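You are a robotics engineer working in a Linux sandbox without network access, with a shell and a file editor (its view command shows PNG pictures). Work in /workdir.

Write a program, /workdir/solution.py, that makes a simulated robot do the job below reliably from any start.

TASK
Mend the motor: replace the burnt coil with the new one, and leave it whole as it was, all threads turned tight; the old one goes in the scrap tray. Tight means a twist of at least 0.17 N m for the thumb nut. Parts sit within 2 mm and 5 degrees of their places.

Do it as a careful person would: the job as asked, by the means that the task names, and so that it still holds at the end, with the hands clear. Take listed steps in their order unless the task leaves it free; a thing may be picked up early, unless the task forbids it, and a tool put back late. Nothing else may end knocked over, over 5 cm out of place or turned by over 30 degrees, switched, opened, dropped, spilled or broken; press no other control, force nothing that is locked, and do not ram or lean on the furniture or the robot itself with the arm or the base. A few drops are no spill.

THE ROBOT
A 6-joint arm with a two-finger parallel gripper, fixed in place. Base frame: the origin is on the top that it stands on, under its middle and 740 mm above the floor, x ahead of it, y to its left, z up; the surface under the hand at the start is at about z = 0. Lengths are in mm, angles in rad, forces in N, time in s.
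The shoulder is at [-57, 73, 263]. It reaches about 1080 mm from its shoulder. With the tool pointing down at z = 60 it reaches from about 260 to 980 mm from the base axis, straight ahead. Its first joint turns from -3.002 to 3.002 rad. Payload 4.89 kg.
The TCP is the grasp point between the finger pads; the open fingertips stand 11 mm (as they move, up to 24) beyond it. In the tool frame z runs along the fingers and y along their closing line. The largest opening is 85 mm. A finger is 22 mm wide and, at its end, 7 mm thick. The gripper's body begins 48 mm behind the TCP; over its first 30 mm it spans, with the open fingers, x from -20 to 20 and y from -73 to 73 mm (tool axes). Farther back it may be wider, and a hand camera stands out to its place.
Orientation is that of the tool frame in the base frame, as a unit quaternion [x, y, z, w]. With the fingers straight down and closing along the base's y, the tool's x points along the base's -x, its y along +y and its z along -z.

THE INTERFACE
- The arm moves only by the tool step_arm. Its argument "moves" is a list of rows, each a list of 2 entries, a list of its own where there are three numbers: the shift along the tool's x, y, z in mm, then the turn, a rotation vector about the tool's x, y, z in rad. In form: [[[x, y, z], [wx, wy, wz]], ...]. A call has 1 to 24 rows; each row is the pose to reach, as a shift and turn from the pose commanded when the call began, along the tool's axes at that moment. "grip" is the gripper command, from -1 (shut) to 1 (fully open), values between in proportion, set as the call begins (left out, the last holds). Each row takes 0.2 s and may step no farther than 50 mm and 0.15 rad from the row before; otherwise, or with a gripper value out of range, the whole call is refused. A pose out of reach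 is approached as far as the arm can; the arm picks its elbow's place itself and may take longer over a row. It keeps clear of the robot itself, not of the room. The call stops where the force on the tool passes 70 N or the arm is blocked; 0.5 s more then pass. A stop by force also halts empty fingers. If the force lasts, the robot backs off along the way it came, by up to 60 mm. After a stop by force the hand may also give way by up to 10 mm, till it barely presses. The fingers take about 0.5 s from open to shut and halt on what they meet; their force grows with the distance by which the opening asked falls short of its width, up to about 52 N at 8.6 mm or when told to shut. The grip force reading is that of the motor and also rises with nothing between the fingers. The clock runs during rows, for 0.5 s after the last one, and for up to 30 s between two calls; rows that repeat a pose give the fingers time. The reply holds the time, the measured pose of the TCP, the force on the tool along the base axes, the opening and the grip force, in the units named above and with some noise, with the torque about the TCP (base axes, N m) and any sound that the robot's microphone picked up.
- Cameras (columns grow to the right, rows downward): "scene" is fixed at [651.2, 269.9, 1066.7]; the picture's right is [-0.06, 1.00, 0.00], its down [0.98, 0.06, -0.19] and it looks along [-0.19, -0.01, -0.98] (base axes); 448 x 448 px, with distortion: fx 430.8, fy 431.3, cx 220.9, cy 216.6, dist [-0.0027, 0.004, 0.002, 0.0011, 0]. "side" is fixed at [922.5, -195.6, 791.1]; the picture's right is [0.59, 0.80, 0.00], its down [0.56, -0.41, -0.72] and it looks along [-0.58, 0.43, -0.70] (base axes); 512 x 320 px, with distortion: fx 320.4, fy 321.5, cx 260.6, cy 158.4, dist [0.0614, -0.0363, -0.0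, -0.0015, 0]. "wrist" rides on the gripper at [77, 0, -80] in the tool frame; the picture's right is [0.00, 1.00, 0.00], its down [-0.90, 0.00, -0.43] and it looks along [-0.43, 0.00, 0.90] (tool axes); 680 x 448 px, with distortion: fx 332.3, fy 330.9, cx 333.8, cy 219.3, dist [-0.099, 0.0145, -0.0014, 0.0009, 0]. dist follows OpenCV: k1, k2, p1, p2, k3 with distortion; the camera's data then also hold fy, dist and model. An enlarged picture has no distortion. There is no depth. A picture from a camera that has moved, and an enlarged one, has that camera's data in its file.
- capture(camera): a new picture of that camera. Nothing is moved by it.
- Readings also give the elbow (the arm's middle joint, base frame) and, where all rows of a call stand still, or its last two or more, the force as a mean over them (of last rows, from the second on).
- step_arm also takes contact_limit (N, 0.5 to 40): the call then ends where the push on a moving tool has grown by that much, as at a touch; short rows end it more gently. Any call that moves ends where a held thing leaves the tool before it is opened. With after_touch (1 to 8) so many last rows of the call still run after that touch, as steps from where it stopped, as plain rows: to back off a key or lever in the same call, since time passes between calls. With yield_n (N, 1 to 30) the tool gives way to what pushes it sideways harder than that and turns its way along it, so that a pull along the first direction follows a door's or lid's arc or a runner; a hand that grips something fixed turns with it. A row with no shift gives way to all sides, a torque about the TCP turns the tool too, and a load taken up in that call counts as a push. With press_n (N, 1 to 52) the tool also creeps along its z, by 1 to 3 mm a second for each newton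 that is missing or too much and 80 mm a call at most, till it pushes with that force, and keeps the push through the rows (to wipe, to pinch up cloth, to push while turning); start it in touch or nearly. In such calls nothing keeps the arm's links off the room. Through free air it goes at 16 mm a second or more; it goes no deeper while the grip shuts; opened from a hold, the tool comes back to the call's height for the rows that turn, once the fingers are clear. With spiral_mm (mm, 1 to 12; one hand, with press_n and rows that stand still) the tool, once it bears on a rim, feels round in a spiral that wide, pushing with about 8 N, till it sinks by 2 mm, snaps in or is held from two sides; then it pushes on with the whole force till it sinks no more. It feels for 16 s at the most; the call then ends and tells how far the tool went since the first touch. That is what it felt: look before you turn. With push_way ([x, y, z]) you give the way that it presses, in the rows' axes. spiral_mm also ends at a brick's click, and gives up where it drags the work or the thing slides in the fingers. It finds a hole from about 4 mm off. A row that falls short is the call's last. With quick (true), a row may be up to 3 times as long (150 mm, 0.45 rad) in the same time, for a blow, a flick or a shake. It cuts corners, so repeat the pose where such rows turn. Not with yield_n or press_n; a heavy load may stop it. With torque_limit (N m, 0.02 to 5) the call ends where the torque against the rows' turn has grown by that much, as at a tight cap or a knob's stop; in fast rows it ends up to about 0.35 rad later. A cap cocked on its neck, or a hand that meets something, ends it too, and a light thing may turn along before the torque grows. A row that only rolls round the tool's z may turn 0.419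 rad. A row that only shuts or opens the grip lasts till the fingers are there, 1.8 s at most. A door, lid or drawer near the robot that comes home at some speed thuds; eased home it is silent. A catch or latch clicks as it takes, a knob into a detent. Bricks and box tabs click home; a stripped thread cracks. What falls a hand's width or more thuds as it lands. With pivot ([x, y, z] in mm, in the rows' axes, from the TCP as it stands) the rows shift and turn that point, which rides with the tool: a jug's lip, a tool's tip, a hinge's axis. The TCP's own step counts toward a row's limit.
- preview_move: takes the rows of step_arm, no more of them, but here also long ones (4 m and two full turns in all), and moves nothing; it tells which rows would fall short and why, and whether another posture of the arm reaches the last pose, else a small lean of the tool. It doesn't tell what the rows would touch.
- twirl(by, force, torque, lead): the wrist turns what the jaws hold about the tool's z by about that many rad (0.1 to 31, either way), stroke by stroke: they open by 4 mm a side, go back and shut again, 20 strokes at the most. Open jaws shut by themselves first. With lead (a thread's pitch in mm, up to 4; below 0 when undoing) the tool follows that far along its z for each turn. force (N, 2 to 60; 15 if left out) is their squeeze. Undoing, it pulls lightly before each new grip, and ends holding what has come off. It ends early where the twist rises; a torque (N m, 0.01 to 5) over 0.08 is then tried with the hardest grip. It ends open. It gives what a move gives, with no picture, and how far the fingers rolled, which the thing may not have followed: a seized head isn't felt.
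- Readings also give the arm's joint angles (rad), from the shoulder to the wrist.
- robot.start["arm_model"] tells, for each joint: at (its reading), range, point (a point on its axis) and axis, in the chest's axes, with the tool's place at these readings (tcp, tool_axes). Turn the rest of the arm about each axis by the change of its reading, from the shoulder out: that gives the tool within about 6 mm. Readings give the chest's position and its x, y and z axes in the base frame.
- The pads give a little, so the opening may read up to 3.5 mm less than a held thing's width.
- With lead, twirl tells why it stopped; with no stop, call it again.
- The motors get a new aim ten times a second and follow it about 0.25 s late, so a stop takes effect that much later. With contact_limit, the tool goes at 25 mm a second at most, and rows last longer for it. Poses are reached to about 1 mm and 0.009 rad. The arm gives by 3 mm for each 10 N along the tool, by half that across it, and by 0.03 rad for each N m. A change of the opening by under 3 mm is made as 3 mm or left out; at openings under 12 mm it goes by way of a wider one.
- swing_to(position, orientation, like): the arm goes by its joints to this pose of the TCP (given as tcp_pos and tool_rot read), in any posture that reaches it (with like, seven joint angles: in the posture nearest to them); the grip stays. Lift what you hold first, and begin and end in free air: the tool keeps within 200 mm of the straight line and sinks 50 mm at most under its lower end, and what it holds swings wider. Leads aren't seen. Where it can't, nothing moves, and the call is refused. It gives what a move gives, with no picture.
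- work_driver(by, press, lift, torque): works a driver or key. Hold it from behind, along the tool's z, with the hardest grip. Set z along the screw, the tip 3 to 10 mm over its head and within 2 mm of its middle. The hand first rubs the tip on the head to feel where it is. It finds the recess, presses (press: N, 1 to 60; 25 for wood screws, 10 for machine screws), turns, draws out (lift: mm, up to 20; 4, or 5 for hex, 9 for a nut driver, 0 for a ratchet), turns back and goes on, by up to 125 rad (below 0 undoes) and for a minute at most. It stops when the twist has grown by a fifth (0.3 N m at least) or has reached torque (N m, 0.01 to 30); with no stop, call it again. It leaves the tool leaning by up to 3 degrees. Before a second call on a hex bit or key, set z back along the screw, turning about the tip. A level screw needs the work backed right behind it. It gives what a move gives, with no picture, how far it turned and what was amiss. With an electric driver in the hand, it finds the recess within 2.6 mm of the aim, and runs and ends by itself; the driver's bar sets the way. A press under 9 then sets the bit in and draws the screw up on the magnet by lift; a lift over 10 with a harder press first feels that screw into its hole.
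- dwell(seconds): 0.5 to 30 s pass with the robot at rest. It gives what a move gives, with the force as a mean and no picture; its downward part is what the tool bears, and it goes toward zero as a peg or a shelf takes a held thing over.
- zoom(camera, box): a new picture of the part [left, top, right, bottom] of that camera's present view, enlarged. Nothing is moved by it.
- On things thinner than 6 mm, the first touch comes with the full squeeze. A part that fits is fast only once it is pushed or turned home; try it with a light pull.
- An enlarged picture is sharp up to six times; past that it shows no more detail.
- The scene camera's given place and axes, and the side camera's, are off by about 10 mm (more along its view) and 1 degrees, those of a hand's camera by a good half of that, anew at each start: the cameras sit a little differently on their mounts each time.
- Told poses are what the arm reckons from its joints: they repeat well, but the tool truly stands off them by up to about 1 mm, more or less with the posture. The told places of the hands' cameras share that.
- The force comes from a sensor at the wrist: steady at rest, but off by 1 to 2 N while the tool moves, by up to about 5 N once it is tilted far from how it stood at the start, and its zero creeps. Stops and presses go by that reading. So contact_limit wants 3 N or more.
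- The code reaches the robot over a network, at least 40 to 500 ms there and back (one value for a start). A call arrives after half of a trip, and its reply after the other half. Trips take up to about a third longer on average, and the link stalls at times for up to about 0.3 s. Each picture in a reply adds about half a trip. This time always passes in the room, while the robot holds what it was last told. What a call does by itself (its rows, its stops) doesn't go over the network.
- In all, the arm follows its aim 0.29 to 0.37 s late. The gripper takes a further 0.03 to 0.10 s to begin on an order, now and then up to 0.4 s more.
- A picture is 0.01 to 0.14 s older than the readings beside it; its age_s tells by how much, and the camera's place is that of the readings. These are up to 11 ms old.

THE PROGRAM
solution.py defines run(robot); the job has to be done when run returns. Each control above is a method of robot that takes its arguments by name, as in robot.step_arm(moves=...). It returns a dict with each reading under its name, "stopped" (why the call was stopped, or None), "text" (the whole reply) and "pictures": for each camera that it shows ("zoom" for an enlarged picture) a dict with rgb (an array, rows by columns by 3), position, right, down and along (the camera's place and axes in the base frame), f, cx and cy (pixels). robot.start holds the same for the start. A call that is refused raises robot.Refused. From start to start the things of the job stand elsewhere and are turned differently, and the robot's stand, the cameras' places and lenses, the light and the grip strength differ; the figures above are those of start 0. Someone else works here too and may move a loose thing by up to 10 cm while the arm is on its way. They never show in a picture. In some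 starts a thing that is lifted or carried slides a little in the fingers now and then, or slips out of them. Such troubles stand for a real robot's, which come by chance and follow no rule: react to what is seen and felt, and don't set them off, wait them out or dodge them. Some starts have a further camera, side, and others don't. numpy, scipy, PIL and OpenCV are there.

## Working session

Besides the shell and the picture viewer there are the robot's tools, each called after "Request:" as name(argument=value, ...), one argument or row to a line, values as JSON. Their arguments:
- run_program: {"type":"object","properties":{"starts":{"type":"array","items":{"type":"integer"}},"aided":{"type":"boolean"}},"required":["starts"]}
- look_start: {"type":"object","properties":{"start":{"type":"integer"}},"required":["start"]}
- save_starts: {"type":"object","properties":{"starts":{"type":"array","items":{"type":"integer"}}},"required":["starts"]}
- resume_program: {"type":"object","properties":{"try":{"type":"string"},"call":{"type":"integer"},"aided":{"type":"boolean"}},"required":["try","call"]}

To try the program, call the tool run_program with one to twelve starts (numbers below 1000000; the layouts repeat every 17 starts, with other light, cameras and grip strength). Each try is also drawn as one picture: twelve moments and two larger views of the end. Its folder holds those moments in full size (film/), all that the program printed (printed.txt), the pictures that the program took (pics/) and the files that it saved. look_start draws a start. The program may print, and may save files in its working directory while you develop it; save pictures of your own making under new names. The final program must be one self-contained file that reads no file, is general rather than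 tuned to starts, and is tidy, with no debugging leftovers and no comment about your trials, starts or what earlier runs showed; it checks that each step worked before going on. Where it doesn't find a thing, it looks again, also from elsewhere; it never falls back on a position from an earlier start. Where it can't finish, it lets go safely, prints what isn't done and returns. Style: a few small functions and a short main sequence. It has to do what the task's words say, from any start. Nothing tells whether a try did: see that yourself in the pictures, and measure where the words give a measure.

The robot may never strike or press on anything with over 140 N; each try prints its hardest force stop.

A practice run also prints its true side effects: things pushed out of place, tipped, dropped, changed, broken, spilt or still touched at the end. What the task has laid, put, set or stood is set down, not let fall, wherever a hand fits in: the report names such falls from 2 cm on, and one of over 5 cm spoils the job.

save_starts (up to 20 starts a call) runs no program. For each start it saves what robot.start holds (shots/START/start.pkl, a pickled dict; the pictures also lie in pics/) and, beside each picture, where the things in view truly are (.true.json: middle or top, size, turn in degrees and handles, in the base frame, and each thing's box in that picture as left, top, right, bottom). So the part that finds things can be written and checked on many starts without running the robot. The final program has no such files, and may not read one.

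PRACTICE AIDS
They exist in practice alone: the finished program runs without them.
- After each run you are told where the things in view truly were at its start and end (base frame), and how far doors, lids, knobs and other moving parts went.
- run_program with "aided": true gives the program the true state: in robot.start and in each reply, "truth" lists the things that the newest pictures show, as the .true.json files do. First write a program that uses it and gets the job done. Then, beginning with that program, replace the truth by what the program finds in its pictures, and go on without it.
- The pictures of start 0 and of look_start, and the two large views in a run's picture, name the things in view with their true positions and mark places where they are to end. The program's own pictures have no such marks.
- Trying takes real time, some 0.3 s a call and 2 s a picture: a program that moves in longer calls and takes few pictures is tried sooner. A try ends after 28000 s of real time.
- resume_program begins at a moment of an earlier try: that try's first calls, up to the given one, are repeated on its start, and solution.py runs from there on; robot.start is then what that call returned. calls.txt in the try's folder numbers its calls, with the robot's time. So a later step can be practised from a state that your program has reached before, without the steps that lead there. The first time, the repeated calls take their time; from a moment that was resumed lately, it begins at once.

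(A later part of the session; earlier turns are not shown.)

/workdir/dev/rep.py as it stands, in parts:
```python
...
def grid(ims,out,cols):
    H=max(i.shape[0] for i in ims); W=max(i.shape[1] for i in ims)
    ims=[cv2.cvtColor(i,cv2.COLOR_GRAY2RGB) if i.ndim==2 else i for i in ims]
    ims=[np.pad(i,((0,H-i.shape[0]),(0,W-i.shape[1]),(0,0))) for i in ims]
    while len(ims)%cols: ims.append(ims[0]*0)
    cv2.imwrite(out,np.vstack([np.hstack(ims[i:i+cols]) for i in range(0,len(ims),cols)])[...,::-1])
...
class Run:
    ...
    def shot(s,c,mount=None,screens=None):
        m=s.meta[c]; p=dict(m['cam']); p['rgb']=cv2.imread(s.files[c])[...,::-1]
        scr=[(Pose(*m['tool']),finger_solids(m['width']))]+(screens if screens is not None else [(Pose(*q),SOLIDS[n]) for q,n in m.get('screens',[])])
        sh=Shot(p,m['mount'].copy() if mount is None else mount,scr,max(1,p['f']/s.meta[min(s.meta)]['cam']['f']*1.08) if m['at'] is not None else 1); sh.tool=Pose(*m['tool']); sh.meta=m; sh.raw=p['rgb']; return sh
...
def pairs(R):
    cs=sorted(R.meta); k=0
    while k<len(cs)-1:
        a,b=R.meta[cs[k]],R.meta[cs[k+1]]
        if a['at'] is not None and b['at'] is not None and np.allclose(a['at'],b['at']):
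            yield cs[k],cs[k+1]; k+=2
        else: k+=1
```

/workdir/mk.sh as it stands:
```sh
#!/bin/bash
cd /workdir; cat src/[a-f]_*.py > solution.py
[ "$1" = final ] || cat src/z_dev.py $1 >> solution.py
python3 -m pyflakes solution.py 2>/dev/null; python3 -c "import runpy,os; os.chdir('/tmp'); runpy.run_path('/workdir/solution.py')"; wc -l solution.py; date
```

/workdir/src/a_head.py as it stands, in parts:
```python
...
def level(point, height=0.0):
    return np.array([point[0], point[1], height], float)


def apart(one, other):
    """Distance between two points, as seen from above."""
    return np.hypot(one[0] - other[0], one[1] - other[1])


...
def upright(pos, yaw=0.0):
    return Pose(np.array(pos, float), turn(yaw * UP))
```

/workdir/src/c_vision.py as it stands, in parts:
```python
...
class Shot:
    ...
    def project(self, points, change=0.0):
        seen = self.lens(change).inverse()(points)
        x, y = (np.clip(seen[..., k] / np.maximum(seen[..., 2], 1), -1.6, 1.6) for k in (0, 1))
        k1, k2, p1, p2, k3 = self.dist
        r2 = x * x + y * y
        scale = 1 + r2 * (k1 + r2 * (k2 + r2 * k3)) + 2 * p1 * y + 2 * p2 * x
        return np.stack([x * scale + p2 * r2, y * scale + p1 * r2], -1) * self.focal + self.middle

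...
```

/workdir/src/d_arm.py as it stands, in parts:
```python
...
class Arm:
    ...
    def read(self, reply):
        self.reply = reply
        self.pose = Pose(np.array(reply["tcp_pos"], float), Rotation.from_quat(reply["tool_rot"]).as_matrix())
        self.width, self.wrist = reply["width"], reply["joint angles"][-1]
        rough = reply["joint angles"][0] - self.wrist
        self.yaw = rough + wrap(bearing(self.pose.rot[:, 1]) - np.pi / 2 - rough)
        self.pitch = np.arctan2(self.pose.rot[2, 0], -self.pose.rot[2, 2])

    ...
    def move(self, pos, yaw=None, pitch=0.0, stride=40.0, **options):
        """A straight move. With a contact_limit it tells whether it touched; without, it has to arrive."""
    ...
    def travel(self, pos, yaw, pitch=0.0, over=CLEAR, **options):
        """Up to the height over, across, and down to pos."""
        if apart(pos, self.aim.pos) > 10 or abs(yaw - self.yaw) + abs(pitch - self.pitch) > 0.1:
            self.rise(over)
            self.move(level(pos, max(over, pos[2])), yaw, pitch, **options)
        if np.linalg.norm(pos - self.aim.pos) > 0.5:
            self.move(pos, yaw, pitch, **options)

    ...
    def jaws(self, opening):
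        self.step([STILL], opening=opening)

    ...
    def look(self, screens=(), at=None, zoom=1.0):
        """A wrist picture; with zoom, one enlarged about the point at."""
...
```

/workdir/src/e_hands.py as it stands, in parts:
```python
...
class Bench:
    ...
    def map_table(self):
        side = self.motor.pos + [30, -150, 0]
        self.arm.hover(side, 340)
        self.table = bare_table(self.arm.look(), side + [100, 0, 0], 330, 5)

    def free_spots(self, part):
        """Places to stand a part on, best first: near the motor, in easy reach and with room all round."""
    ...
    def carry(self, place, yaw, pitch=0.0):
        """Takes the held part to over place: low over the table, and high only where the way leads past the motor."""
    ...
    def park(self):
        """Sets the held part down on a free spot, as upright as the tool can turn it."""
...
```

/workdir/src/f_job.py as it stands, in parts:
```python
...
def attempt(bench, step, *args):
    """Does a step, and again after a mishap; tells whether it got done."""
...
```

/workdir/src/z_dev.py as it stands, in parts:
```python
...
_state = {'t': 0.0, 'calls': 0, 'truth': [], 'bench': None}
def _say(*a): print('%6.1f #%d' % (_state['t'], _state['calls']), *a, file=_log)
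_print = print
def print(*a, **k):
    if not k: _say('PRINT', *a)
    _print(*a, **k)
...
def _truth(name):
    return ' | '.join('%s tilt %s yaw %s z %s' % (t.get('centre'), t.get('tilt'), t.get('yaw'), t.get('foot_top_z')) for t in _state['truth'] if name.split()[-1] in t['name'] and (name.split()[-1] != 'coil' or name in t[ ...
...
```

View /workdir/v/a.png

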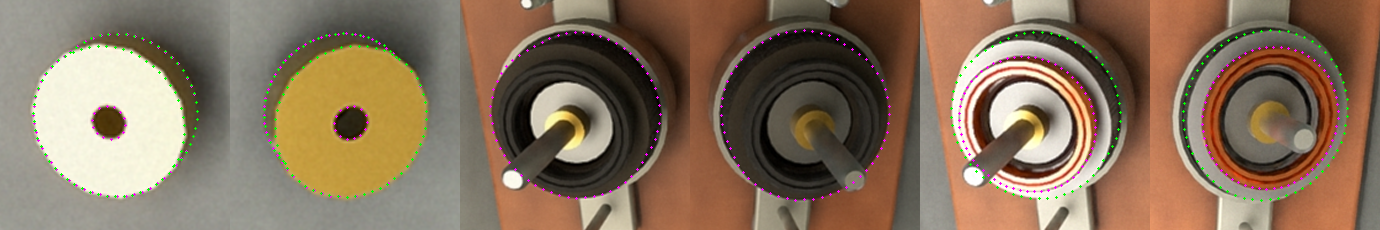

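```bash
cd /workdir && cat > dev/drill.py <<'EOF'


# dev only: drop a part askew again and again, and fetch it each time
_state['limit'] = 2600
_print('cwd', __import__('os').getcwd()) if False else None
def _toss(bench, part, rng):
    arm = bench.arm
    spot = [s for s in bench.free_spots(part)[::7] if s[0] > 430][int(rng.integers(0, 6))]
    pitch, yaw = rng.uniform(*PITCHES), rng.uniform(-1.2, 1.2)
    bench.carry(spot, yaw)
    arm.travel(level(spot, rng.uniform(*HEIGHTS[part.name])), yaw, pitch, over=0)
    arm.load = None; arm.jaws(85); part.pose = upright(level(spot))
    arm.move(level(arm.aim.pos, 260), yaw)
    arm.look(); _say('DROP', part.name, round(np.degrees(pitch)), _truth(part.name))
def _drill(bench, part):
    rng = np.random.default_rng(int(bench.arm.robot.start['pictures']['wrist']['rgb'].sum()) % 100000)
    bench.map_table()
    for k in range(ROUNDS):
        t0 = _state['t']
        if not attempt(bench, fetch, part): _say('RESULT FAILED', part.name); return
        _say('RESULT ok', part.name, round(_state['t'] - t0))
        if k < ROUNDS - 1 and _state['t'] < 1500: _toss(bench, part, rng)
        else: break
    bench.park()
_plan = plan
def plan(bench):
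    kind = KINDS[int(bench.arm.robot.start['pictures']['wrist']['rgb'].sum()) % len(KINDS)]
    n, part = {'p': (3, bench.propeller), 'k': (3, bench.new_coil), 'n': (4, bench.nuts[0]), 'c': (6, bench.cover)}[kind]
    return _plan(bench)[:n] + [('x', _drill, part)]
ROUNDS, PITCHES = 7, (0.6, 1.45)
HEIGHTS = {'thumb nut': (90, 150), 'cover': (100, 160), 'new coil': (80, 100), 'propeller': (140, 200)}
KINDS = 'pknnc'
EOF
sed -i '/cwd/d' dev/drill.py; cat > dev/dsum.sh <<'EOF'
#!/bin/bash
for d in /workdir/runs/$1_start*; do echo "== $(basename $d)"; grep -E 'PRINT|DROP|RESULT|CRASH|Error|passed its limit|crack| grasp ' $d/log.txt | sed -E 's/^ *([0-9]+)\.[0-9] /\1 /; s/PRINT Trouble: //; s/ +/ /g' | cut -c1-${2:-130}; done
EOF
chmod +x dev/dsum.sh; ./mk.sh dev/drill.py
```

```text
1292 solution.py
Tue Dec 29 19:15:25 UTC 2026
```

Request:
run_program(
  starts=[48,49,50,51,52,53,54,55],
  aided=true,
)

```text
start 48: the program ran to its end; ended at 280 s after 154 calls; force stops 1, the hardest at 70 N; side effects: motor nut0 is still touched; picture: runs/036_start48/film.png
truly, at the start (base frame, mm): new coil middle [513.0, 111.0, 20.0], turned -18.0 degrees; motor cover middle [350.0, 200.0, 81.0], turned 0.0 degrees; thumb nut middle [304.0, 200.0, 93.0], turned 0.0 degrees; thumb nut middle [396.0, 200.0, 93.0], turned 0.0 degrees; fan propeller middle [349.0, 214.0, 134.0], turned 0.0 degrees; burnt coil middle [350.0, 200.0, 58.0], turned 0.0 degrees; motor scrap top [722.0, 211.0, 4.0], turned 4.0 degrees; rotor stand middle [540.0, 310.0, 8.0], turned 0.0 degrees; scrap tray middle [722.0, 211.0, 13.0], turned 4.0 degrees; fan motor leaflet middle [489.0, 549.0, 133.0], turned -1.0 degrees
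truly, at the end (base frame, mm): motor rotor middle [350.0, 200.0, 86.0], turned 0.0 degrees; new coil middle [513.0, 111.0, 20.0], turned -18.0 degrees; motor cover middle [350.0, 200.0, 81.0], turned 0.0 degrees; thumb nut middle [590.0, 197.0, 20.0], turned -99.0 degrees; thumb nut middle [396.0, 200.0, 93.0], turned 0.0 degrees; fan propeller middle [383.0, 29.0, 18.0], turned 2.0 degrees; burnt coil middle [350.0, 200.0, 58.0], turned 0.0 degrees; motor scrap top [722.0, 211.0, 4.0], turned 4.0 degrees; rotor stand middle [540.0, 310.0, 8.0], turned 0.0 degrees; scrap tray middle [722.0, 211.0, 13.0], turned 4.0 degrees; washer rest middle [710.0, -40.0, 7.0], turned -9.0 degrees; fan motor leaflet middle [489.0, 549.0, 133.0], turned -1.0 degrees
Trouble: there is no free spot for the thumb nut.
Trouble: there is no free spot for the thumb nut.
Trouble: there is no free spot for the thumb nut.
Trouble: there is no free spot for the thumb nut.
Trouble: there is no free spot for the thumb nut.
Trouble: there is no free spot for the thumb nut.
Trouble: there is no free spot for the thumb nut.
Trouble: there is no free spot for the thumb nut.
The motor is mended.

start 49: the program ran to its end; ended at 334 s after 151 calls; force stops 0; side effects: motor cover is still touched; picture: runs/036_start49/film.png
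truly, at the start (base frame, mm): new coil middle [327.0, 75.0, 20.0], turned 76.0 degrees; motor cover middle [300.0, 200.0, 81.0], turned 0.0 degrees; thumb nut middle [254.0, 200.0, 93.0], turned 0.0 degrees; thumb nut middle [346.0, 200.0, 93.0], turned 0.0 degrees; fan propeller middle [299.0, 214.0, 134.0], turned 0.0 degrees; burnt coil middle [300.0, 200.0, 58.0], turned 0.0 degrees; motor scrap top [565.0, 184.0, 4.0], turned -88.0 degrees; fan motor leaflet middle [179.0, 433.0, 133.0], turned 8.0 degrees; rotor stand middle [490.0, 310.0, 8.0], turned 0.0 degrees
truly, at the end (base frame, mm): new coil middle [327.0, 75.0, 20.0], turned 76.0 degrees; motor cover middle [685.0, 54.0, 29.0], turned 0.0 degrees; thumb nut middle [439.0, 199.0, 8.0], turned -67.0 degrees; thumb nut middle [425.0, 119.0, 8.0], turned -113.0 degrees; fan propeller middle [459.0, -7.0, 18.0], turned -1.0 degrees; burnt coil middle [300.0, 200.0, 58.0], turned 0.0 degrees; motor scrap top [565.0, 184.0, 4.0], turned -88.0 degrees; washer rest middle [660.0, -40.0, 7.0], turned -9.0 degrees; scrap tray middle [565.0, 184.0, 13.0], turned -88.0 degrees; rotor stand middle [490.0, 310.0, 8.0], turned 0.0 degrees
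CRASH IndexError('list index out of range')

start 50: the program ran to its end; ended at 2361 s after 578 calls; force stops 0; side effects: none; picture: runs/036_start50/film.png
truly, at the start (base frame, mm): new coil middle [644.0, 224.0, 20.0], turned -114.0 degrees; motor cover middle [500.0, 200.0, 81.0], turned 0.0 degrees; thumb nut middle [454.0, 200.0, 93.0], turned 0.0 degrees; thumb nut middle [546.0, 200.0, 93.0], turned 0.0 degrees; fan propeller middle [499.0, 214.0, 134.0], turned 0.0 degrees; burnt coil middle [500.0, 200.0, 58.0], turned 0.0 degrees; motor scrap top [847.0, 320.0, 4.0], turned 15.0 degrees; fan motor leaflet middle [439.0, 479.0, 133.0], turned 8.0 degrees
truly, at the end (base frame, mm): motor rotor middle [500.0, 200.0, 86.0], turned 0.0 degrees; new coil middle [643.0, 225.0, 20.0], turned -113.0 degrees; motor cover middle [667.0, 264.0, 33.0], turned -70.0 degrees; thumb nut middle [641.0, 145.0, 8.0], turned -111.0 degrees; thumb nut middle [601.0, 115.0, 8.0], turned -111.0 degrees; fan propeller middle [524.0, 29.0, 18.0], turned 0.0 degrees; burnt coil middle [500.0, 200.0, 58.0], turned 0.0 degrees; motor scrap top [847.0, 320.0, 4.0], turned 15.0 degrees; fan motor leaflet middle [439.0, 479.0, 133.0], turned 8.0 degrees
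Trouble: the cover was not found.
Trouble: the cover was not found.
Trouble: the cover was not found.
Trouble: the cover was not found.
Trouble: the arm was stopped on its way.
Trouble: the cover was not found.
Trouble: the arm was stopped on its way.
Trouble: the arm was stopped on its way.
The motor is mended.

start 51: the program ran to its end; ended at 390 s after 206 calls; force stops 0; side effects: motor nut0 is still touched; picture: runs/036_start51/film.png
truly, at the start (base frame, mm): new coil middle [461.0, 218.0, 20.0], turned 20.0 degrees; motor cover middle [300.0, 200.0, 81.0], turned 0.0 degrees; thumb nut middle [254.0, 200.0, 93.0], turned 0.0 degrees; thumb nut middle [346.0, 200.0, 93.0], turned 0.0 degrees; fan propeller middle [299.0, 214.0, 134.0], turned 0.0 degrees; burnt coil middle [300.0, 200.0, 58.0], turned 0.0 degrees; motor scrap top [699.0, 188.0, 4.0], turned -34.0 degrees; washer rest middle [660.0, -40.0, 7.0], turned -9.0 degrees; scrap tray middle [699.0, 188.0, 13.0], turned -34.0 degrees
truly, at the end (base frame, mm): new coil middle [461.0, 218.0, 20.0], turned 21.0 degrees; motor cover middle [300.0, 200.0, 81.0], turned 0.0 degrees; thumb nut middle [478.0, 58.0, 20.0], turned -35.0 degrees; thumb nut middle [346.0, 200.0, 93.0], turned 0.0 degrees; fan propeller middle [384.0, 34.0, 18.0], turned 0.0 degrees; burnt coil middle [300.0, 200.0, 58.0], turned 0.0 degrees; motor scrap top [699.0, 188.0, 4.0], turned -34.0 degrees; washer rest middle [660.0, -40.0, 7.0], turned -9.0 degrees; rotor stand middle [490.0, 310.0, 8.0], turned 0.0 degrees; scrap tray middle [699.0, 188.0, 13.0], turned -34.0 degrees; pivot block middle [160.0, -120.0, 15.0], turned -14.0 degrees
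Trouble: there is no free spot for the thumb nut.
Trouble: there is no free spot for the thumb nut.
Trouble: there is no free spot for the thumb nut.
Trouble: there is no free spot for the thumb nut.
Trouble: there is no free spot for the thumb nut.
Trouble: there is no free spot for the thumb nut.
Trouble: there is no free spot for the thumb nut.
Trouble: there is no free spot for the thumb nut.
The motor is mended.

start 52: the program ran to its end; ended at 309 s after 203 calls; force stops 0; side effects: none; picture: runs/036_start52/film.png
truly, at the start (base frame, mm): new coil middle [619.0, 125.0, 20.0], turned -139.0 degrees; motor cover middle [400.0, 200.0, 81.0], turned 0.0 degrees; thumb nut middle [354.0, 200.0, 93.0], turned 0.0 degrees; thumb nut middle [446.0, 200.0, 93.0], turned 0.0 degrees; fan propeller middle [399.0, 214.0, 134.0], turned 0.0 degrees; burnt coil middle [400.0, 200.0, 58.0], turned 0.0 degrees; motor scrap top [782.0, 161.0, 4.0], turned 13.0 degrees; pivot block middle [260.0, -120.0, 15.0], turned -14.0 degrees
truly, at the end (base frame, mm): motor rotor middle [400.0, 200.0, 86.0], turned 0.0 degrees; new coil middle [550.0, 200.0, 20.0], turned 179.0 degrees; motor cover middle [400.0, 200.0, 81.0], turned 0.0 degrees; thumb nut middle [354.0, 200.0, 93.0], turned 0.0 degrees; thumb nut middle [446.0, 200.0, 93.0], turned 0.0 degrees; fan propeller middle [414.0, 29.0, 18.0], turned 0.0 degrees; burnt coil middle [400.0, 200.0, 58.0], turned 0.0 degrees; motor scrap top [782.0, 161.0, 4.0], turned 13.0 degrees; rotor stand middle [590.0, 310.0, 8.0], turned 0.0 degrees; scrap tray middle [782.0, 161.0, 13.0], turned 13.0 degrees; fan motor leaflet middle [473.0, 495.0, 133.0], turned 0.0 degrees; washer rest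 middle [760.0, -40.0, 7.0], turned -9.0 degrees; pivot block middle [260.0, -120.0, 15.0], turned -14.0 degrees
Trouble: the new coil is not where it was.
The motor is mended.

start 53: the program ran to its end; ended at 132 s after 68 calls; force stops 0; side effects: motor fan is still touched; picture: runs/036_start53/film.png
truly, at the start (base frame, mm): new coil middle [558.0, 229.0, 20.0], turned 166.0 degrees; motor cover middle [400.0, 200.0, 81.0], turned 0.0 degrees; thumb nut middle [354.0, 200.0, 93.0], turned 0.0 degrees; thumb nut middle [446.0, 200.0, 93.0], turned 0.0 degrees; fan propeller middle [399.0, 214.0, 134.0], turned 0.0 degrees; burnt coil middle [400.0, 200.0, 58.0], turned 0.0 degrees; motor scrap top [695.0, 152.0, 4.0], turned 11.0 degrees; rotor stand middle [590.0, 310.0, 8.0], turned 0.0 degrees; fan motor leaflet middle [333.0, 497.0, 133.0], turned 14.0 degrees; scrap tray middle [695.0, 152.0, 13.0], turned 11.0 degrees
truly, at the end (base frame, mm): motor rotor middle [400.0, 200.0, 86.0], turned 0.0 degrees; new coil middle [558.0, 229.0, 20.0], turned 166.0 degrees; motor cover middle [400.0, 200.0, 81.0], turned 0.0 degrees; thumb nut middle [354.0, 200.0, 93.0], turned 0.0 degrees; thumb nut middle [446.0, 200.0, 93.0], turned 0.0 degrees; fan propeller middle [479.0, -52.0, 29.0], turned 3.0 degrees; burnt coil middle [400.0, 200.0, 58.0], turned 0.0 degrees; motor scrap top [695.0, 152.0, 4.0], turned 11.0 degrees; washer rest middle [760.0, -40.0, 7.0], turned -9.0 degrees; scrap tray middle [695.0, 152.0, 13.0], turned 11.0 degrees; rotor stand middle [590.0, 310.0, 8.0], turned 0.0 degrees
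CRASH IndexError('list index out of range')

start 54: the program ran to its end; ended at 593 s after 332 calls; force stops 0; side effects: motor nut0 is still touched; picture: runs/036_start54/film.png
truly, at the start (base frame, mm): new coil middle [528.0, 122.0, 20.0], turned -177.0 degrees; motor cover middle [350.0, 200.0, 81.0], turned 0.0 degrees; thumb nut middle [304.0, 200.0, 93.0], turned 0.0 degrees; thumb nut middle [396.0, 200.0, 93.0], turned 0.0 degrees; fan propeller middle [349.0, 214.0, 134.0], turned 0.0 degrees; burnt coil middle [350.0, 200.0, 58.0], turned 0.0 degrees; motor scrap top [701.0, 248.0, 4.0], turned -13.0 degrees
truly, at the end (base frame, mm): new coil middle [528.0, 122.0, 20.0], turned -177.0 degrees; motor cover middle [350.0, 200.0, 81.0], turned 0.0 degrees; thumb nut middle [538.0, 61.0, 20.0], turned 130.0 degrees; thumb nut middle [396.0, 200.0, 93.0], turned 0.0 degrees; fan propeller middle [384.0, 30.0, 18.0], turned 0.0 degrees; burnt coil middle [350.0, 200.0, 58.0], turned 0.0 degrees; motor scrap top [702.0, 249.0, 4.0], turned -13.0 degrees; washer rest middle [710.0, -40.0, 7.0], turned -9.0 degrees; rotor stand middle [540.0, 310.0, 8.0], turned 0.0 degrees; scrap tray middle [702.0, 249.0, 13.0], turned -13.0 degrees; pivot block middle [210.0, -120.0, 15.0], turned -14.0 degrees
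Trouble: something is in the way of the thumb nut.
Trouble: something is in the way of the thumb nut.
Trouble: something is in the way of the thumb nut.
Trouble: there is no free spot for the thumb nut.
Trouble: there is no free spot for the thumb nut.
Trouble: there is no free spot for the thumb nut.
Trouble: there is no free spot for the thumb nut.
Trouble: there is no free spot for the thumb nut.
Trouble: there is no free spot for the thumb nut.
Trouble: there is no free spot for the thumb nut.
Trouble: there is no free spot for the thumb nut.
The motor is mended.

start 55: the program ran to its end; ended at 292 s after 189 calls; force stops 0; side effects: none; picture: runs/036_start55/film.png
truly, at the start (base frame, mm): new coil middle [616.0, 170.0, 20.0], turned -91.0 degrees; motor cover middle [400.0, 250.0, 81.0], turned 0.0 degrees; thumb nut middle [354.0, 250.0, 93.0], turned 0.0 degrees; thumb nut middle [446.0, 250.0, 93.0], turned 0.0 degrees; fan propeller middle [399.0, 264.0, 134.0], turned 0.0 degrees; motor scrap top [785.0, 293.0, 4.0], turned 8.0 degrees
truly, at the end (base frame, mm): motor rotor middle [400.0, 250.0, 86.0], turned 0.0 degrees; new coil middle [616.0, 170.0, 20.0], turned -91.0 degrees; motor cover middle [400.0, 250.0, 81.0], turned 0.0 degrees; thumb nut middle [354.0, 250.0, 93.0], turned 0.0 degrees; thumb nut middle [446.0, 250.0, 93.0], turned 0.0 degrees; fan propeller middle [628.0, 45.0, 18.0], turned -77.0 degrees; motor scrap top [785.0, 293.0, 4.0], turned 8.0 degrees; washer rest middle [760.0, 10.0, 7.0], turned -9.0 degrees; scrap tray middle [785.0, 293.0, 13.0], turned 8.0 degrees; rotor stand middle [590.0, 360.0, 8.0], turned 0.0 degrees; pivot block middle [260.0, -70.0, 15.0], turned -14.0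 degrees
The motor is mended.
```

```bash
cd /workdir; dev/dsum.sh 036 | grep -v ' grasp '
```

```text
== 036_start48
34 #18 step 16 {'contact_limit': 4} [384.3, 15.2, 43.1] j6 -0.374 F [-0.1, 0.2, -0.3] Tz 0.02 w 33.6 stopped in row 10: the force 
173 #92 RESULT ok thumb nut 16
185 #98 DROP thumb nut 70 [400.0, 118.0, 8.0] tilt 0 yaw -15.0 z [0.0, 16.0] | [396.0, 200.0, 93.0] tilt 0 yaw 0.0 z [85.0, 101.0]
217 #116 RESULT ok thumb nut 32
229 #123 DROP thumb nut 56 [559.0, 177.0, 8.0] tilt 0 yaw -69.0 z [0.0, 16.0] | [396.0, 200.0, 93.0] tilt 0 yaw 0.0 z [85.0, 101.0
246 #135 RESULT ok thumb nut 17
256 #141 DROP thumb nut 77 [590.0, 196.0, 8.0] tilt 180 yaw -99.0 z [0.0, 16.0] | [396.0, 200.0, 93.0] tilt 0 yaw 0.0 z [85.0, 101
273 #153 there is no free spot for the thumb nut.
273 #153 there is no free spot for the thumb nut.
273 #153 there is no free spot for the thumb nut.
273 #153 there is no free spot for the thumb nut.
273 #153 there is no free spot for the thumb nut.
273 #153 there is no free spot for the thumb nut.
273 #153 there is no free spot for the thumb nut.
273 #153 there is no free spot for the thumb nut.
273 #153 RESULT FAILED thumb nut
273 #153 PRINT The motor is mended.
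== 036_start49
334 #151 RESULT ok cover 18
334 #151 CRASH Traceback (most recent call last):
IndexError: list index out of range
== 036_start50
290 #151 RESULT ok cover 14
300 #157 DROP cover 69 [710.0, 179.0, 23.0] tilt 9 yaw -43.0 z [-5.0, 50.0]
323 #169 RESULT ok cover 24
335 #176 DROP cover 70 [667.0, 264.0, 33.0] tilt 151 yaw -70.0 z [-9.0, 76.0]
650 #238 the cover was not found.
1005 #306 the cover was not found.
1376 #378 the cover was not found.
1699 #442 the cover was not found.
1893 #478 the arm was stopped on its way.
2210 #542 the cover was not found.
2356 #574 the arm was stopped on its way.
2360 #577 the arm was stopped on its way.
2360 #577 RESULT FAILED cover
2360 #577 PRINT The motor is mended.
== 036_start51
186 #92 RESULT ok thumb nut 16
195 #98 DROP thumb nut 50 
229 #116 RESULT ok thumb nut 34
239 #122 DROP thumb nut 35 [503.0, -1.0, 12.0] tilt 90 yaw -52.0 z [-5.0, 28.0] | [346.0, 200.0, 93.0] tilt 0 yaw 0.0 z [85.0, 101
310 #162 RESULT ok thumb nut 72
321 #168 DROP thumb nut 71 [529.0, 82.0, 8.0] tilt 0 yaw -42.0 z [0.0, 16.0] | [346.0, 200.0, 93.0] tilt 0 yaw 0.0 z [85.0, 101.0]
340 #180 RESULT ok thumb nut 19
350 #186 DROP thumb nut 47 [477.0, 58.0, 8.0] tilt 180 yaw -46.0 z [0.0, 16.0] | [346.0, 200.0, 93.0] tilt 0 yaw 0.0 z [85.0, 101.
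383 #205 there is no free spot for the thumb nut.
383 #205 there is no free spot for the thumb nut.
383 #205 there is no free spot for the thumb nut.
383 #205 there is no free spot for the thumb nut.
383 #205 there is no free spot for the thumb nut.
383 #205 there is no free spot for the thumb nut.
383 #205 there is no free spot for the thumb nut.
383 #205 there is no free spot for the thumb nut.
383 #205 RESULT FAILED thumb nut
383 #205 PRINT The motor is mended.
== 036_start52
80 #46 RESULT ok new coil 22
89 #52 DROP new coil 45 [509.0, 187.0, 20.0] tilt 0 yaw -124.0 z [0.0, 40.0]
106 #64 RESULT ok new coil 17
117 #71 DROP new coil 70 [597.0, 201.0, 20.0] tilt 180 yaw -48.0 z [0.0, 40.0]
127 #80 the new coil is not where it was.
155 #101 RESULT ok new coil 38
164 #107 DROP new coil 36 
182 #119 RESULT ok new coil 18
193 #126 DROP new coil 43 [483.0, 82.0, 20.0] tilt 180 yaw -71.0 z [0.0, 40.0]
210 #138 RESULT ok new coil 17
219 #144 DROP new coil 37 [519.0, 156.0, 20.0] tilt 180 yaw 0.0 z [0.0, 40.0]
237 #156 RESULT ok new coil 18
246 #162 DROP new coil 67 [522.0, 171.0, 29.0] tilt 90 yaw 110.0 z [0.0, 58.0]
299 #196 RESULT ok new coil 53
308 #202 PRINT The motor is mended.
== 036_start53
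88 #44 RESULT ok propeller 19
101 #50 DROP propeller 79 [479.0, -52.0, 18.0] tilt 0 yaw 3.0 z [0.0, 36.0]
131 #68 RESULT ok propeller 30
131 #68 CRASH Traceback (most recent call last):
IndexError: list index out of range
== 036_start54
173 #90 RESULT ok thumb nut 16
184 #96 DROP thumb nut 81 [527.0, 12.0, 8.0] tilt 0 yaw 74.0 z [0.0, 16.0] | [396.0, 200.0, 93.0] tilt 0 yaw 0.0 z [85.0, 101.0]
223 #116 RESULT ok thumb nut 39
234 #122 DROP thumb nut 82 [449.0, 251.0, 12.0] tilt 90 yaw -66.0 z [-5.0, 28.0] | [396.0, 200.0, 93.0] tilt 0 yaw 0.0 z [85.0, 10
300 #161 RESULT ok thumb nut 66
311 #167 DROP thumb nut 63 [506.0, -7.0, 12.0] tilt 90 yaw -72.0 z [-5.0, 28.0] | [396.0, 200.0, 93.0] tilt 0 yaw 0.0 z [85.0, 101
377 #206 RESULT ok thumb nut 67
387 #212 DROP thumb nut 40 [457.0, 129.0, 12.0] tilt 90 yaw -140.0 z [-5.0, 28.0] | [396.0, 200.0, 93.0] tilt 0 yaw 0.0 z [85.0, 1
421 #231 something is in the way of the thumb nut.
432 #238 something is in the way of the thumb nut.
468 #260 RESULT ok thumb nut 82
478 #266 DROP thumb nut 63 [500.0, 204.0, 12.0] tilt 90 yaw 67.0 z [-5.0, 28.0] | [396.0, 200.0, 93.0] tilt 0 yaw 0.0 z [85.0, 101
520 #291 something is in the way of the thumb nut.
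557 #313 RESULT ok thumb nut 79
568 #319 DROP thumb nut 73 [538.0, 61.0, 8.0] tilt 180 yaw 130.0 z [0.0, 16.0] | [396.0, 200.0, 93.0] tilt 0 yaw 0.0 z [85.0, 101.
587 #331 there is no free spot for the thumb nut.
587 #331 there is no free spot for the thumb nut.
587 #331 there is no free spot for the thumb nut.
587 #331 there is no free spot for the thumb nut.
587 #331 there is no free spot for the thumb nut.
587 #331 there is no free spot for the thumb nut.
587 #331 there is no free spot for the thumb nut.
587 #331 there is no free spot for the thumb nut.
587 #331 RESULT FAILED thumb nut
587 #331 PRINT The motor is mended.
== 036_start55
75 #44 RESULT ok propeller 15
84 #50 DROP propeller 59 [550.0, 69.0, 18.0] tilt 0 yaw 4.0 z [0.0, 36.0]
101 #62 RESULT ok propeller 17
112 #68 DROP propeller 82 [469.0, 161.0, 26.0] tilt 11 yaw -41.0 z [-11.0, 63.0]
135 #86 RESULT ok propeller 23
147 #94 DROP propeller 45 [580.0, 20.0, 18.0] tilt 0 yaw -52.0 z [0.0, 36.0]
164 #106 RESULT ok propeller 17
175 #112 DROP propeller 64 [575.0, 123.0, 33.0] tilt 19 yaw -73.0 z [-15.0, 80.0]
220 #138 RESULT ok propeller 45
232 #145 DROP propeller 76 [544.0, -36.0, 18.0] tilt 0 yaw -46.0 z [0.0, 36.0]
255 #163 RESULT ok propeller 23
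265 #169 DROP propeller 65 [517.0, 0.0, 18.0] tilt 0 yaw -77.0 z [0.0, 36.0]
281 #181 RESULT ok propeller 16
292 #188 PRINT The motor is mended.
```

```bash
cd /workdir && echo "--48"; grep -E ' #(1[5-9]|20) ' runs/036_start48/log.txt | cut -c1-220; grep -E ' #(14[5-9]|15[0-3]) ' runs/036_start48/log.txt | grep -v 'free spot' | cut -c1-200; echo "--50"; grep -B2 'was stopped on its way' runs/036_start50/log.txt | cut -c1-220; echo "--54"; grep -E ' #(22[2-9]|23[0-9]) ' runs/036_start54/log.txt | cut -c1-200
```

```text
--48
  27.7 #15    step 6 {} [384.0, 15.2, 189.3] j6 -0.382 F [-0.3, 0.2, -0.3] Tz -0.01 w 33.6  
  29.4 #16    step 4 {} [383.9, 15.1, 97.6] j6 -0.384 F [-0.5, 0.0, 0.0] Tz 0.02 w 33.6  
  32.2 #17    step 10 {'contact_limit': 6} [384.4, 14.9, 52.9] j6 -0.375 F [-0.5, -0.1, -0.5] Tz 0.0 w 33.6  
  34.7 #18    step 16 {'contact_limit': 4} [384.3, 15.2, 43.1] j6 -0.374 F [-0.1, 0.2, -0.3] Tz 0.02 w 33.6 stopped in row 10: the force on the tool passed its limit at 70 N (the 
  35.8 #19    step 1 {'grip': 0.21} [384.3, 15.2, 43.1] j6 -0.375 F [0.0, 0.2, 0.2] Tz 0.01 w 51.6  
  37.7 #20    step 6 {} [384.1, 15.3, 88.2] j6 -0.384 F [-0.6, 0.1, -0.3] Tz -0.01 w 51.6  
  37.7 #20  set [384.9   15.11   0.  ] [ 0. -0.]
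  37.7 #20 STEP measure_motor
 260.9 #145    step 6 {'grip': 1.0} [584.8, 126.0, 285.4] j6 -0.012 F [-0.4, 0.5, 0.2] Tz 0.02 w 85.2  
 260.9 #146   sight thumb nut [144, 146] [589.8  196.53  16.4 ] tilt 180.0 yaw 4.2 0.84
 260.9 #146  examine thumb nut [589.87 196.54  16.1 ] tilt 180.0 yaw 3.7 mid [589.87 196.54   8.05] TRUE [590.0, 196.0, 8.0] tilt 180 yaw -99.0 z [0.0, 16.0] | [396.0, 200.0, 93.0] tilt 0 yaw 0.0 z [8
 260.9 #147  grasp thumb nut [580.9  191.37  27.5 ] [ 30.   -31.51]
 265.0 #148    step 7 {'grip': -0.25} [561.0, 179.8, 184.8] j6 -0.499 F [-0.9, -0.2, 0.7] Tz 0.07 w 32.0  
 266.5 #149    step 4 {'grip': -0.25} [560.9, 179.8, 65.5] j6 -0.497 F [-1.3, -0.4, 1.0] Tz 0.07 w 32.0  
 270.8 #151    step 17 {'contact_limit': 5} [580.9, 191.5, 28.0] j6 -0.469 F [-1.6, -0.2, 0.8] Tz 0.06 w 32.0  
 271.9 #152    step 1 {'grip': -1.0} [580.8, 191.5, 28.0] j6 -0.469 F [-1.7, 0.1, 0.8] Tz 0.04 w 24.8  
 273.5 #153    step 4 {} [580.8, 191.4, 39.3] j6 -0.469 F [-1.4, -0.4, -0.3] Tz 0.04 w 24.8  
 273.5 #153 RESULT FAILED thumb nut
 273.5 #153 PRINT The motor is mended.
--50
1870.2 #477   sight cover [477] [413.36 275.58  96.63] tilt 90.0 yaw 165.7 0.59; [538.56 213.78  98.17] tilt 180.0 yaw 95.7 0.39; [450.6  219.12  95.82] tilt 90.0 yaw 133.5 0.38
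1893.4 #478    step 15 {'grip': 1.0} [310.0, 191.8, 324.3] j6 -1.346 F [0.0, 0.5, -0.5] Tz -0.01 w 85.2 stopped in row 11: the arm was blocked; the commanded pose is now the  
1893.4 #478 PRINT Trouble: the arm was stopped on its way.
--
2337.4 #573   sight cover [573] [414.49 275.78  95.42] tilt 90.0 yaw 167.4 0.63; [538.76 212.84  98.12] tilt 180.0 yaw 95.0 0.44; [451.54 219.05  94.92] tilt 90.0 yaw 134.0 0.40
2356.2 #574    step 16 {'grip': 1.0} [298.3, 195.1, 326.7] j6 -1.319 F [0.2, 0.0, -0.2] Tz -0.01 w 85.2 stopped in row 12: the arm was blocked; the commanded pose is now the  
2356.2 #574 PRINT Trouble: the arm was stopped on its way.
--
2358.6 #576    step 5 {} [299.6, 195.4, 359.5] j6 -1.318 F [1.6, 0.8, -0.1] Tz -0.02 w 85.2 stopped in row 5: the arm was blocked (upper arm on something outside) 
2360.6 #577    step 2 {} [312.5, 196.3, 353.4] j6 -1.339 F [-0.1, 0.3, -0.1] Tz -0.02 w 85.2 stopped in row 2: the arm was blocked (upper arm on something outside) 
2360.6 #577 PRINT Trouble: the arm was stopped on its way.
--54
 404.5 #222    step 16 {'contact_limit': 5} [465.2, 119.6, 29.4] j6 -2.578 F [0.9, -0.1, 0.5] Tz 0.09 w 31.7  
 405.7 #223    step 1 {'grip': -1.0} [465.2, 119.6, 29.5] j6 -2.578 F [1.0, 0.2, 0.7] Tz 0.09 w 23.3  
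 407.2 #224    step 4 {} [465.3, 119.7, 41.1] j6 -2.578 F [0.6, 0.2, -0.1] Tz 0.08 w 23.3  
 408.6 #226    step 3 {} [465.1, 120.0, 83.9] j6 -2.578 F [0.6, 0.3, -0.4] Tz 0.07 w 23.3  
 410.6 #227    step 6 {} [464.9, 120.3, 84.2] j6 -2.307 F [0.0, 0.1, 0.0] Tz 0.02 w 23.3  
 415.1 #228    step 19 {} [477.6, 125.7, 83.7] j6 -0.023 F [-0.2, -0.3, 0.2] Tz 0.03 w 23.3  
 417.7 #229    step 9 {} [476.8, 125.3, 84.0] j6 -0.01 F [-0.4, 1.8, -0.5] Tz 0.31 w 23.3  
 418.8 #230    step 2 {} [476.9, 125.4, 76.7] j6 -0.01 F [-0.1, 1.9, -0.1] Tz 0.33 w 23.3  
 421.5 #231    step 11 {'contact_limit': 6} [477.2, 125.2, 38.9] j6 -0.009 F [-0.6, 1.9, 1.8] Tz 0.33 w 23.3 stopped in row 11: the force on the tool changed by as much as was ask 
 421.5 #231 PRINT Trouble: something is in the way of the thumb nut.
 422.9 #233    step 3 {} [477.1, 125.1, 83.6] j6 -0.01 F [-0.3, 2.2, -0.7] Tz 0.34 w 23.3  
 425.5 #234    step 9 {} [477.0, 125.2, 83.9] j6 -0.028 F [0.5, -0.3, 0.1] Tz 0.02 w 23.3  
 426.8 #235    step 3 {} [502.0, 85.1, 83.3] j6 -0.106 F [0.0, 0.3, -0.1] Tz 0.01 w 23.3  
 429.4 #236    step 9 {} [501.6, 85.6, 83.6] j6 -0.044 F [-0.1, 1.7, -0.6] Tz 0.3 w 23.3  
 430.5 #237    step 2 {} [501.7, 85.7, 76.4] j6 -0.044 F [-0.4, 1.8, 0.2] Tz 0.32 w 23.3  
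 432.9 #238    step 11 {'contact_limit': 6} [501.3, 85.2, 44.7] j6 -0.045 F [-1.2, 1.4, 1.3] Tz 0.35 w 23.3 stopped in row 9: the force on the tool changed by as much as was aske 
 432.9 #238 PRINT Trouble: something is in the way of the thumb nut.
```

```bash
cd /workdir && cat > dev/t2.py <<'EOF'
exec(open('/workdir/dev/rep.py').read())
ims=[]
R=Run('036_start52/')
for a,c in pairs(R):
    m=R.meta[c]
    for t in m['truth']:
        if 'new coil' in t['name'] and len(ims)<5:
            s=R.shot(c); u=s.project(np.array(t['centre'],float)).astype(int); print(c,t['tilt'],t['centre'],t['yaw'])
            ims.append(cv2.resize(cv2.getRectSubPix(np.ascontiguousarray(s.raw),(180,180),tuple(map(float,u))),None,fx=1.5,fy=1.5,interpolation=cv2.INTER_CUBIC))
R=Run('036_start50/')
for a,c in pairs(R):
    m=R.meta[c]
    if c>176 and apart(m['at'],(667,264))<50 and len(ims)<10:
        for k in (a,c):
            s=R.shot(k); u=s.project(np.array([667,264,33.])).astype(int); ims.append(cv2.getRectSubPix(np.ascontiguousarray(s.raw),(270,270),tuple(map(float,u))))
grid(ims[:10],'/workdir/v/a.png',5)
EOF
python3 dev/t2.py
```

```text
39 0 [619.0, 125.0, 20.0] -139.0
57 0 [509.0, 187.0, 20.0] -124.0
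76 180 [597.0, 201.0, 20.0] -48.0
88 180 [570.0, 109.0, 20.0] -48.0
94 180 [570.0, 109.0, 20.0] -48.0
```

View /workdir/v/a.png

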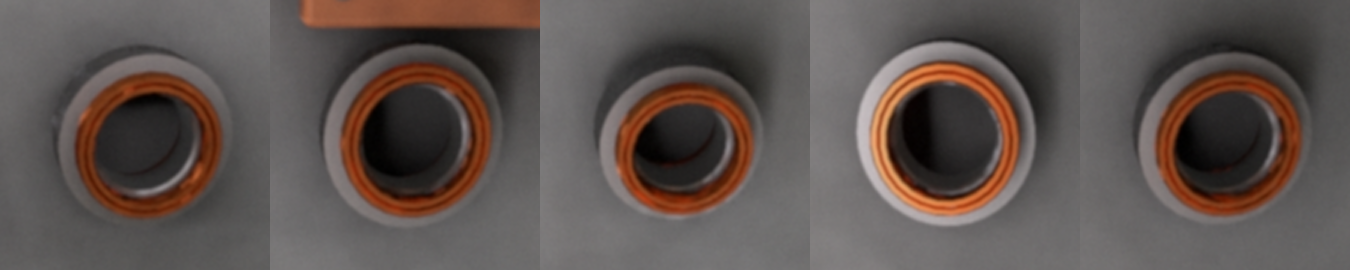

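```bash
cd /workdir && grep -E ' #(47[4-9]|57[0-7]) ' runs/036_start50/log.txt | grep '  step' | cut -c1-120; grep ' #18 ' runs/036_start48/log.txt | cut -c90-; ls runs/036_start50/film | head -20; python3 - <<'EOF'
import cv2,glob,numpy as np
ims=[cv2.imread(f) for f in sorted(glob.glob('/workdir/runs/036_start50/film/*'))]
print([i.shape for i in ims][-4:])
a=[cv2.resize(i,(int(i.shape[1]*450/i.shape[0]),450)) for i in ims[-3:]]
cv2.imwrite('/workdir/v/a.png',np.hstack(a))
EOF
```

```text
1859.2 #474    step 5 {'grip': 1.0} [628.1, 370.2, 285.4] j6 -1.192 F [0.5, 1.1, -0.1] Tz -0.02 w 85.2  
1870.2 #476    step 14 {'grip': 1.0} [500.1, -100.1, 400.9] j6 -2.096 F [0.7, 1.2, -0.1] Tz -0.01 w 85.2  
1893.4 #478    step 15 {'grip': 1.0} [310.0, 191.8, 324.3] j6 -1.346 F [0.0, 0.5, -0.5] Tz -0.01 w 85.2 stopped in row 1
1894.3 #479    step 1 {'grip': 1.0} [310.0, 191.7, 324.2] j6 -1.346 F [-0.1, 0.7, -0.3] Tz -0.01 w 85.2  
2330.6 #570    step 6 {'grip': 1.0} [508.3, 370.6, 284.8] j6 -1.108 F [-0.2, 0.3, -0.2] Tz -0.02 w 85.2  
2337.4 #572    step 14 {'grip': 1.0} [499.6, -99.7, 400.1] j6 -2.093 F [0.3, 1.1, -0.3] Tz -0.01 w 85.2  
2356.2 #574    step 16 {'grip': 1.0} [298.3, 195.1, 326.7] j6 -1.319 F [0.2, 0.0, -0.2] Tz -0.01 w 85.2 stopped in row 1
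2357.1 #575    step 1 {'grip': 1.0} [298.3, 196.0, 327.5] j6 -1.318 F [0.3, 0.1, -0.1] Tz -0.01 w 85.2  
2358.6 #576    step 5 {} [299.6, 195.4, 359.5] j6 -1.318 F [1.6, 0.8, -0.1] Tz -0.02 w 85.2 stopped in row 5: the arm wa
2360.6 #577    step 2 {} [312.5, 196.3, 353.4] j6 -1.339 F [-0.1, 0.3, -0.1] Tz -0.02 w 85.2 stopped in row 2: the arm w
.3] Tz 0.02 w 33.6 stopped in row 10: the force on the tool passed its limit at 70 N (the 
00_0s.png
01_49s.png
02_100s.png
03_164s.png
04_260s.png
05_451s.png
06_711s.png
07_992s.png
08_1285s.png
09_1597s.png
10_1970s.png
11_2361s.png
[(400, 640, 3), (400, 640, 3), (400, 640, 3), (400, 640, 3)]
```

View /workdir/v/a.png

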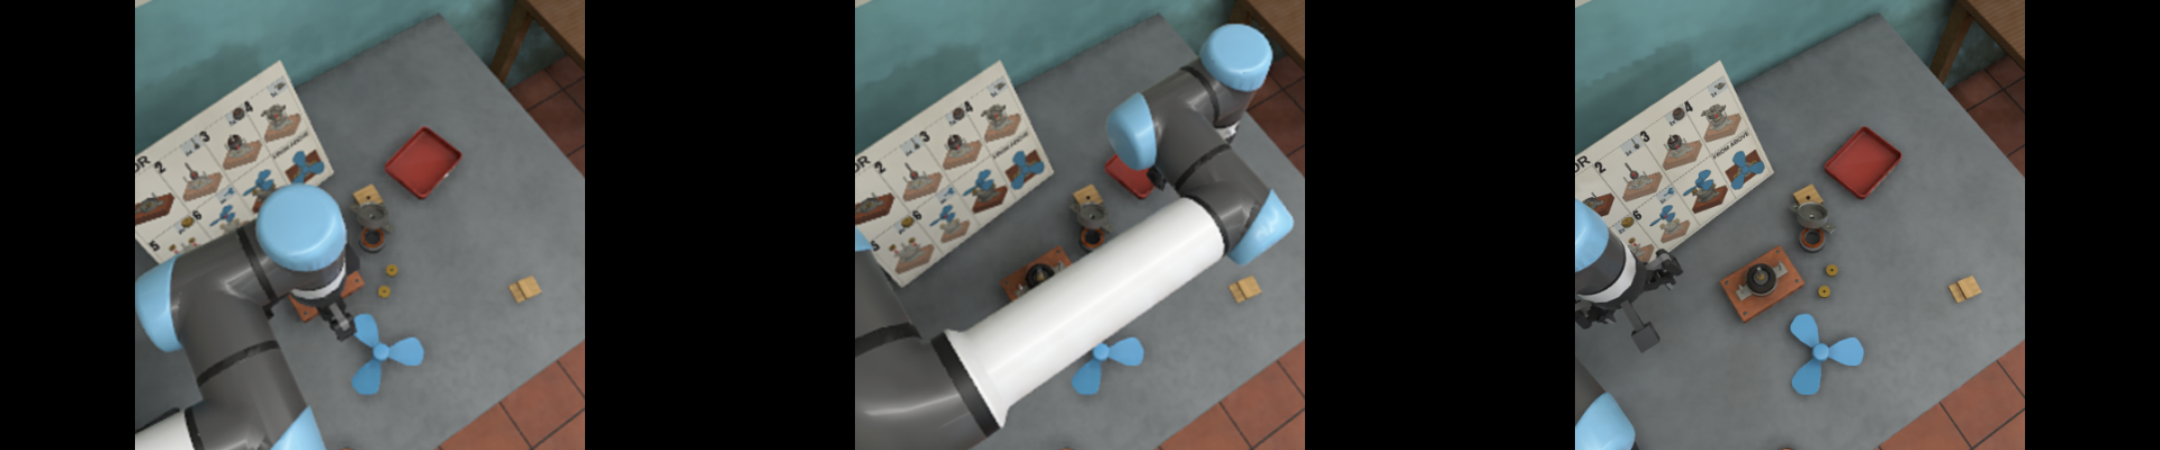

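```bash
cd /workdir && ls shots | tr '\n' ' '; python3 - <<'EOF'
import cv2,glob,numpy as np,os
fs=[f for s in (16,10,11,12,6,7,0,3,13) for f in glob.glob('/workdir/shots/%d/pics/*side.png'%s)]+glob.glob('/workdir/runs/036_start50/pics/000_side.png')+glob.glob('/workdir/runs/035_start4[45]/pics/000_side.png')
print(fs)
ims=[cv2.putText(cv2.imread(f),f.split('/')[-3],(5,20),0,0.7,(0,255,255),2) for f in fs][:9]
while len(ims)%3: ims.append(ims[0]*0)
cv2.imwrite('/workdir/v/a.png',np.vstack([np.hstack(ims[i:i+3]) for i in range(0,len(ims),3)]))
EOF
```

```text
0 1 10 11 12 13 14 15 16 2 3 4 5 6 7 8 9 ['/workdir/shots/16/pics/000_side.png', '/workdir/shots/10/pics/000_side.png', '/workdir/shots/11/pics/000_side.png', '/workdir/shots/12/pics/000_side.png', '/workdir/shots/6/pics/000_side.png', '/workdir/shots/7/pics/000_side.png', '/workdir/shots/0/pics/000_side.png', '/workdir/shots/3/pics/000_side.png', '/workdir/shots/13/pics/000_side.png', '/workdir/runs/036_start50/pics/000_side.png', '/workdir/runs/035_start45/pics/000_side.png', '/workdir/runs/035_start44/pics/000_side.png']
```

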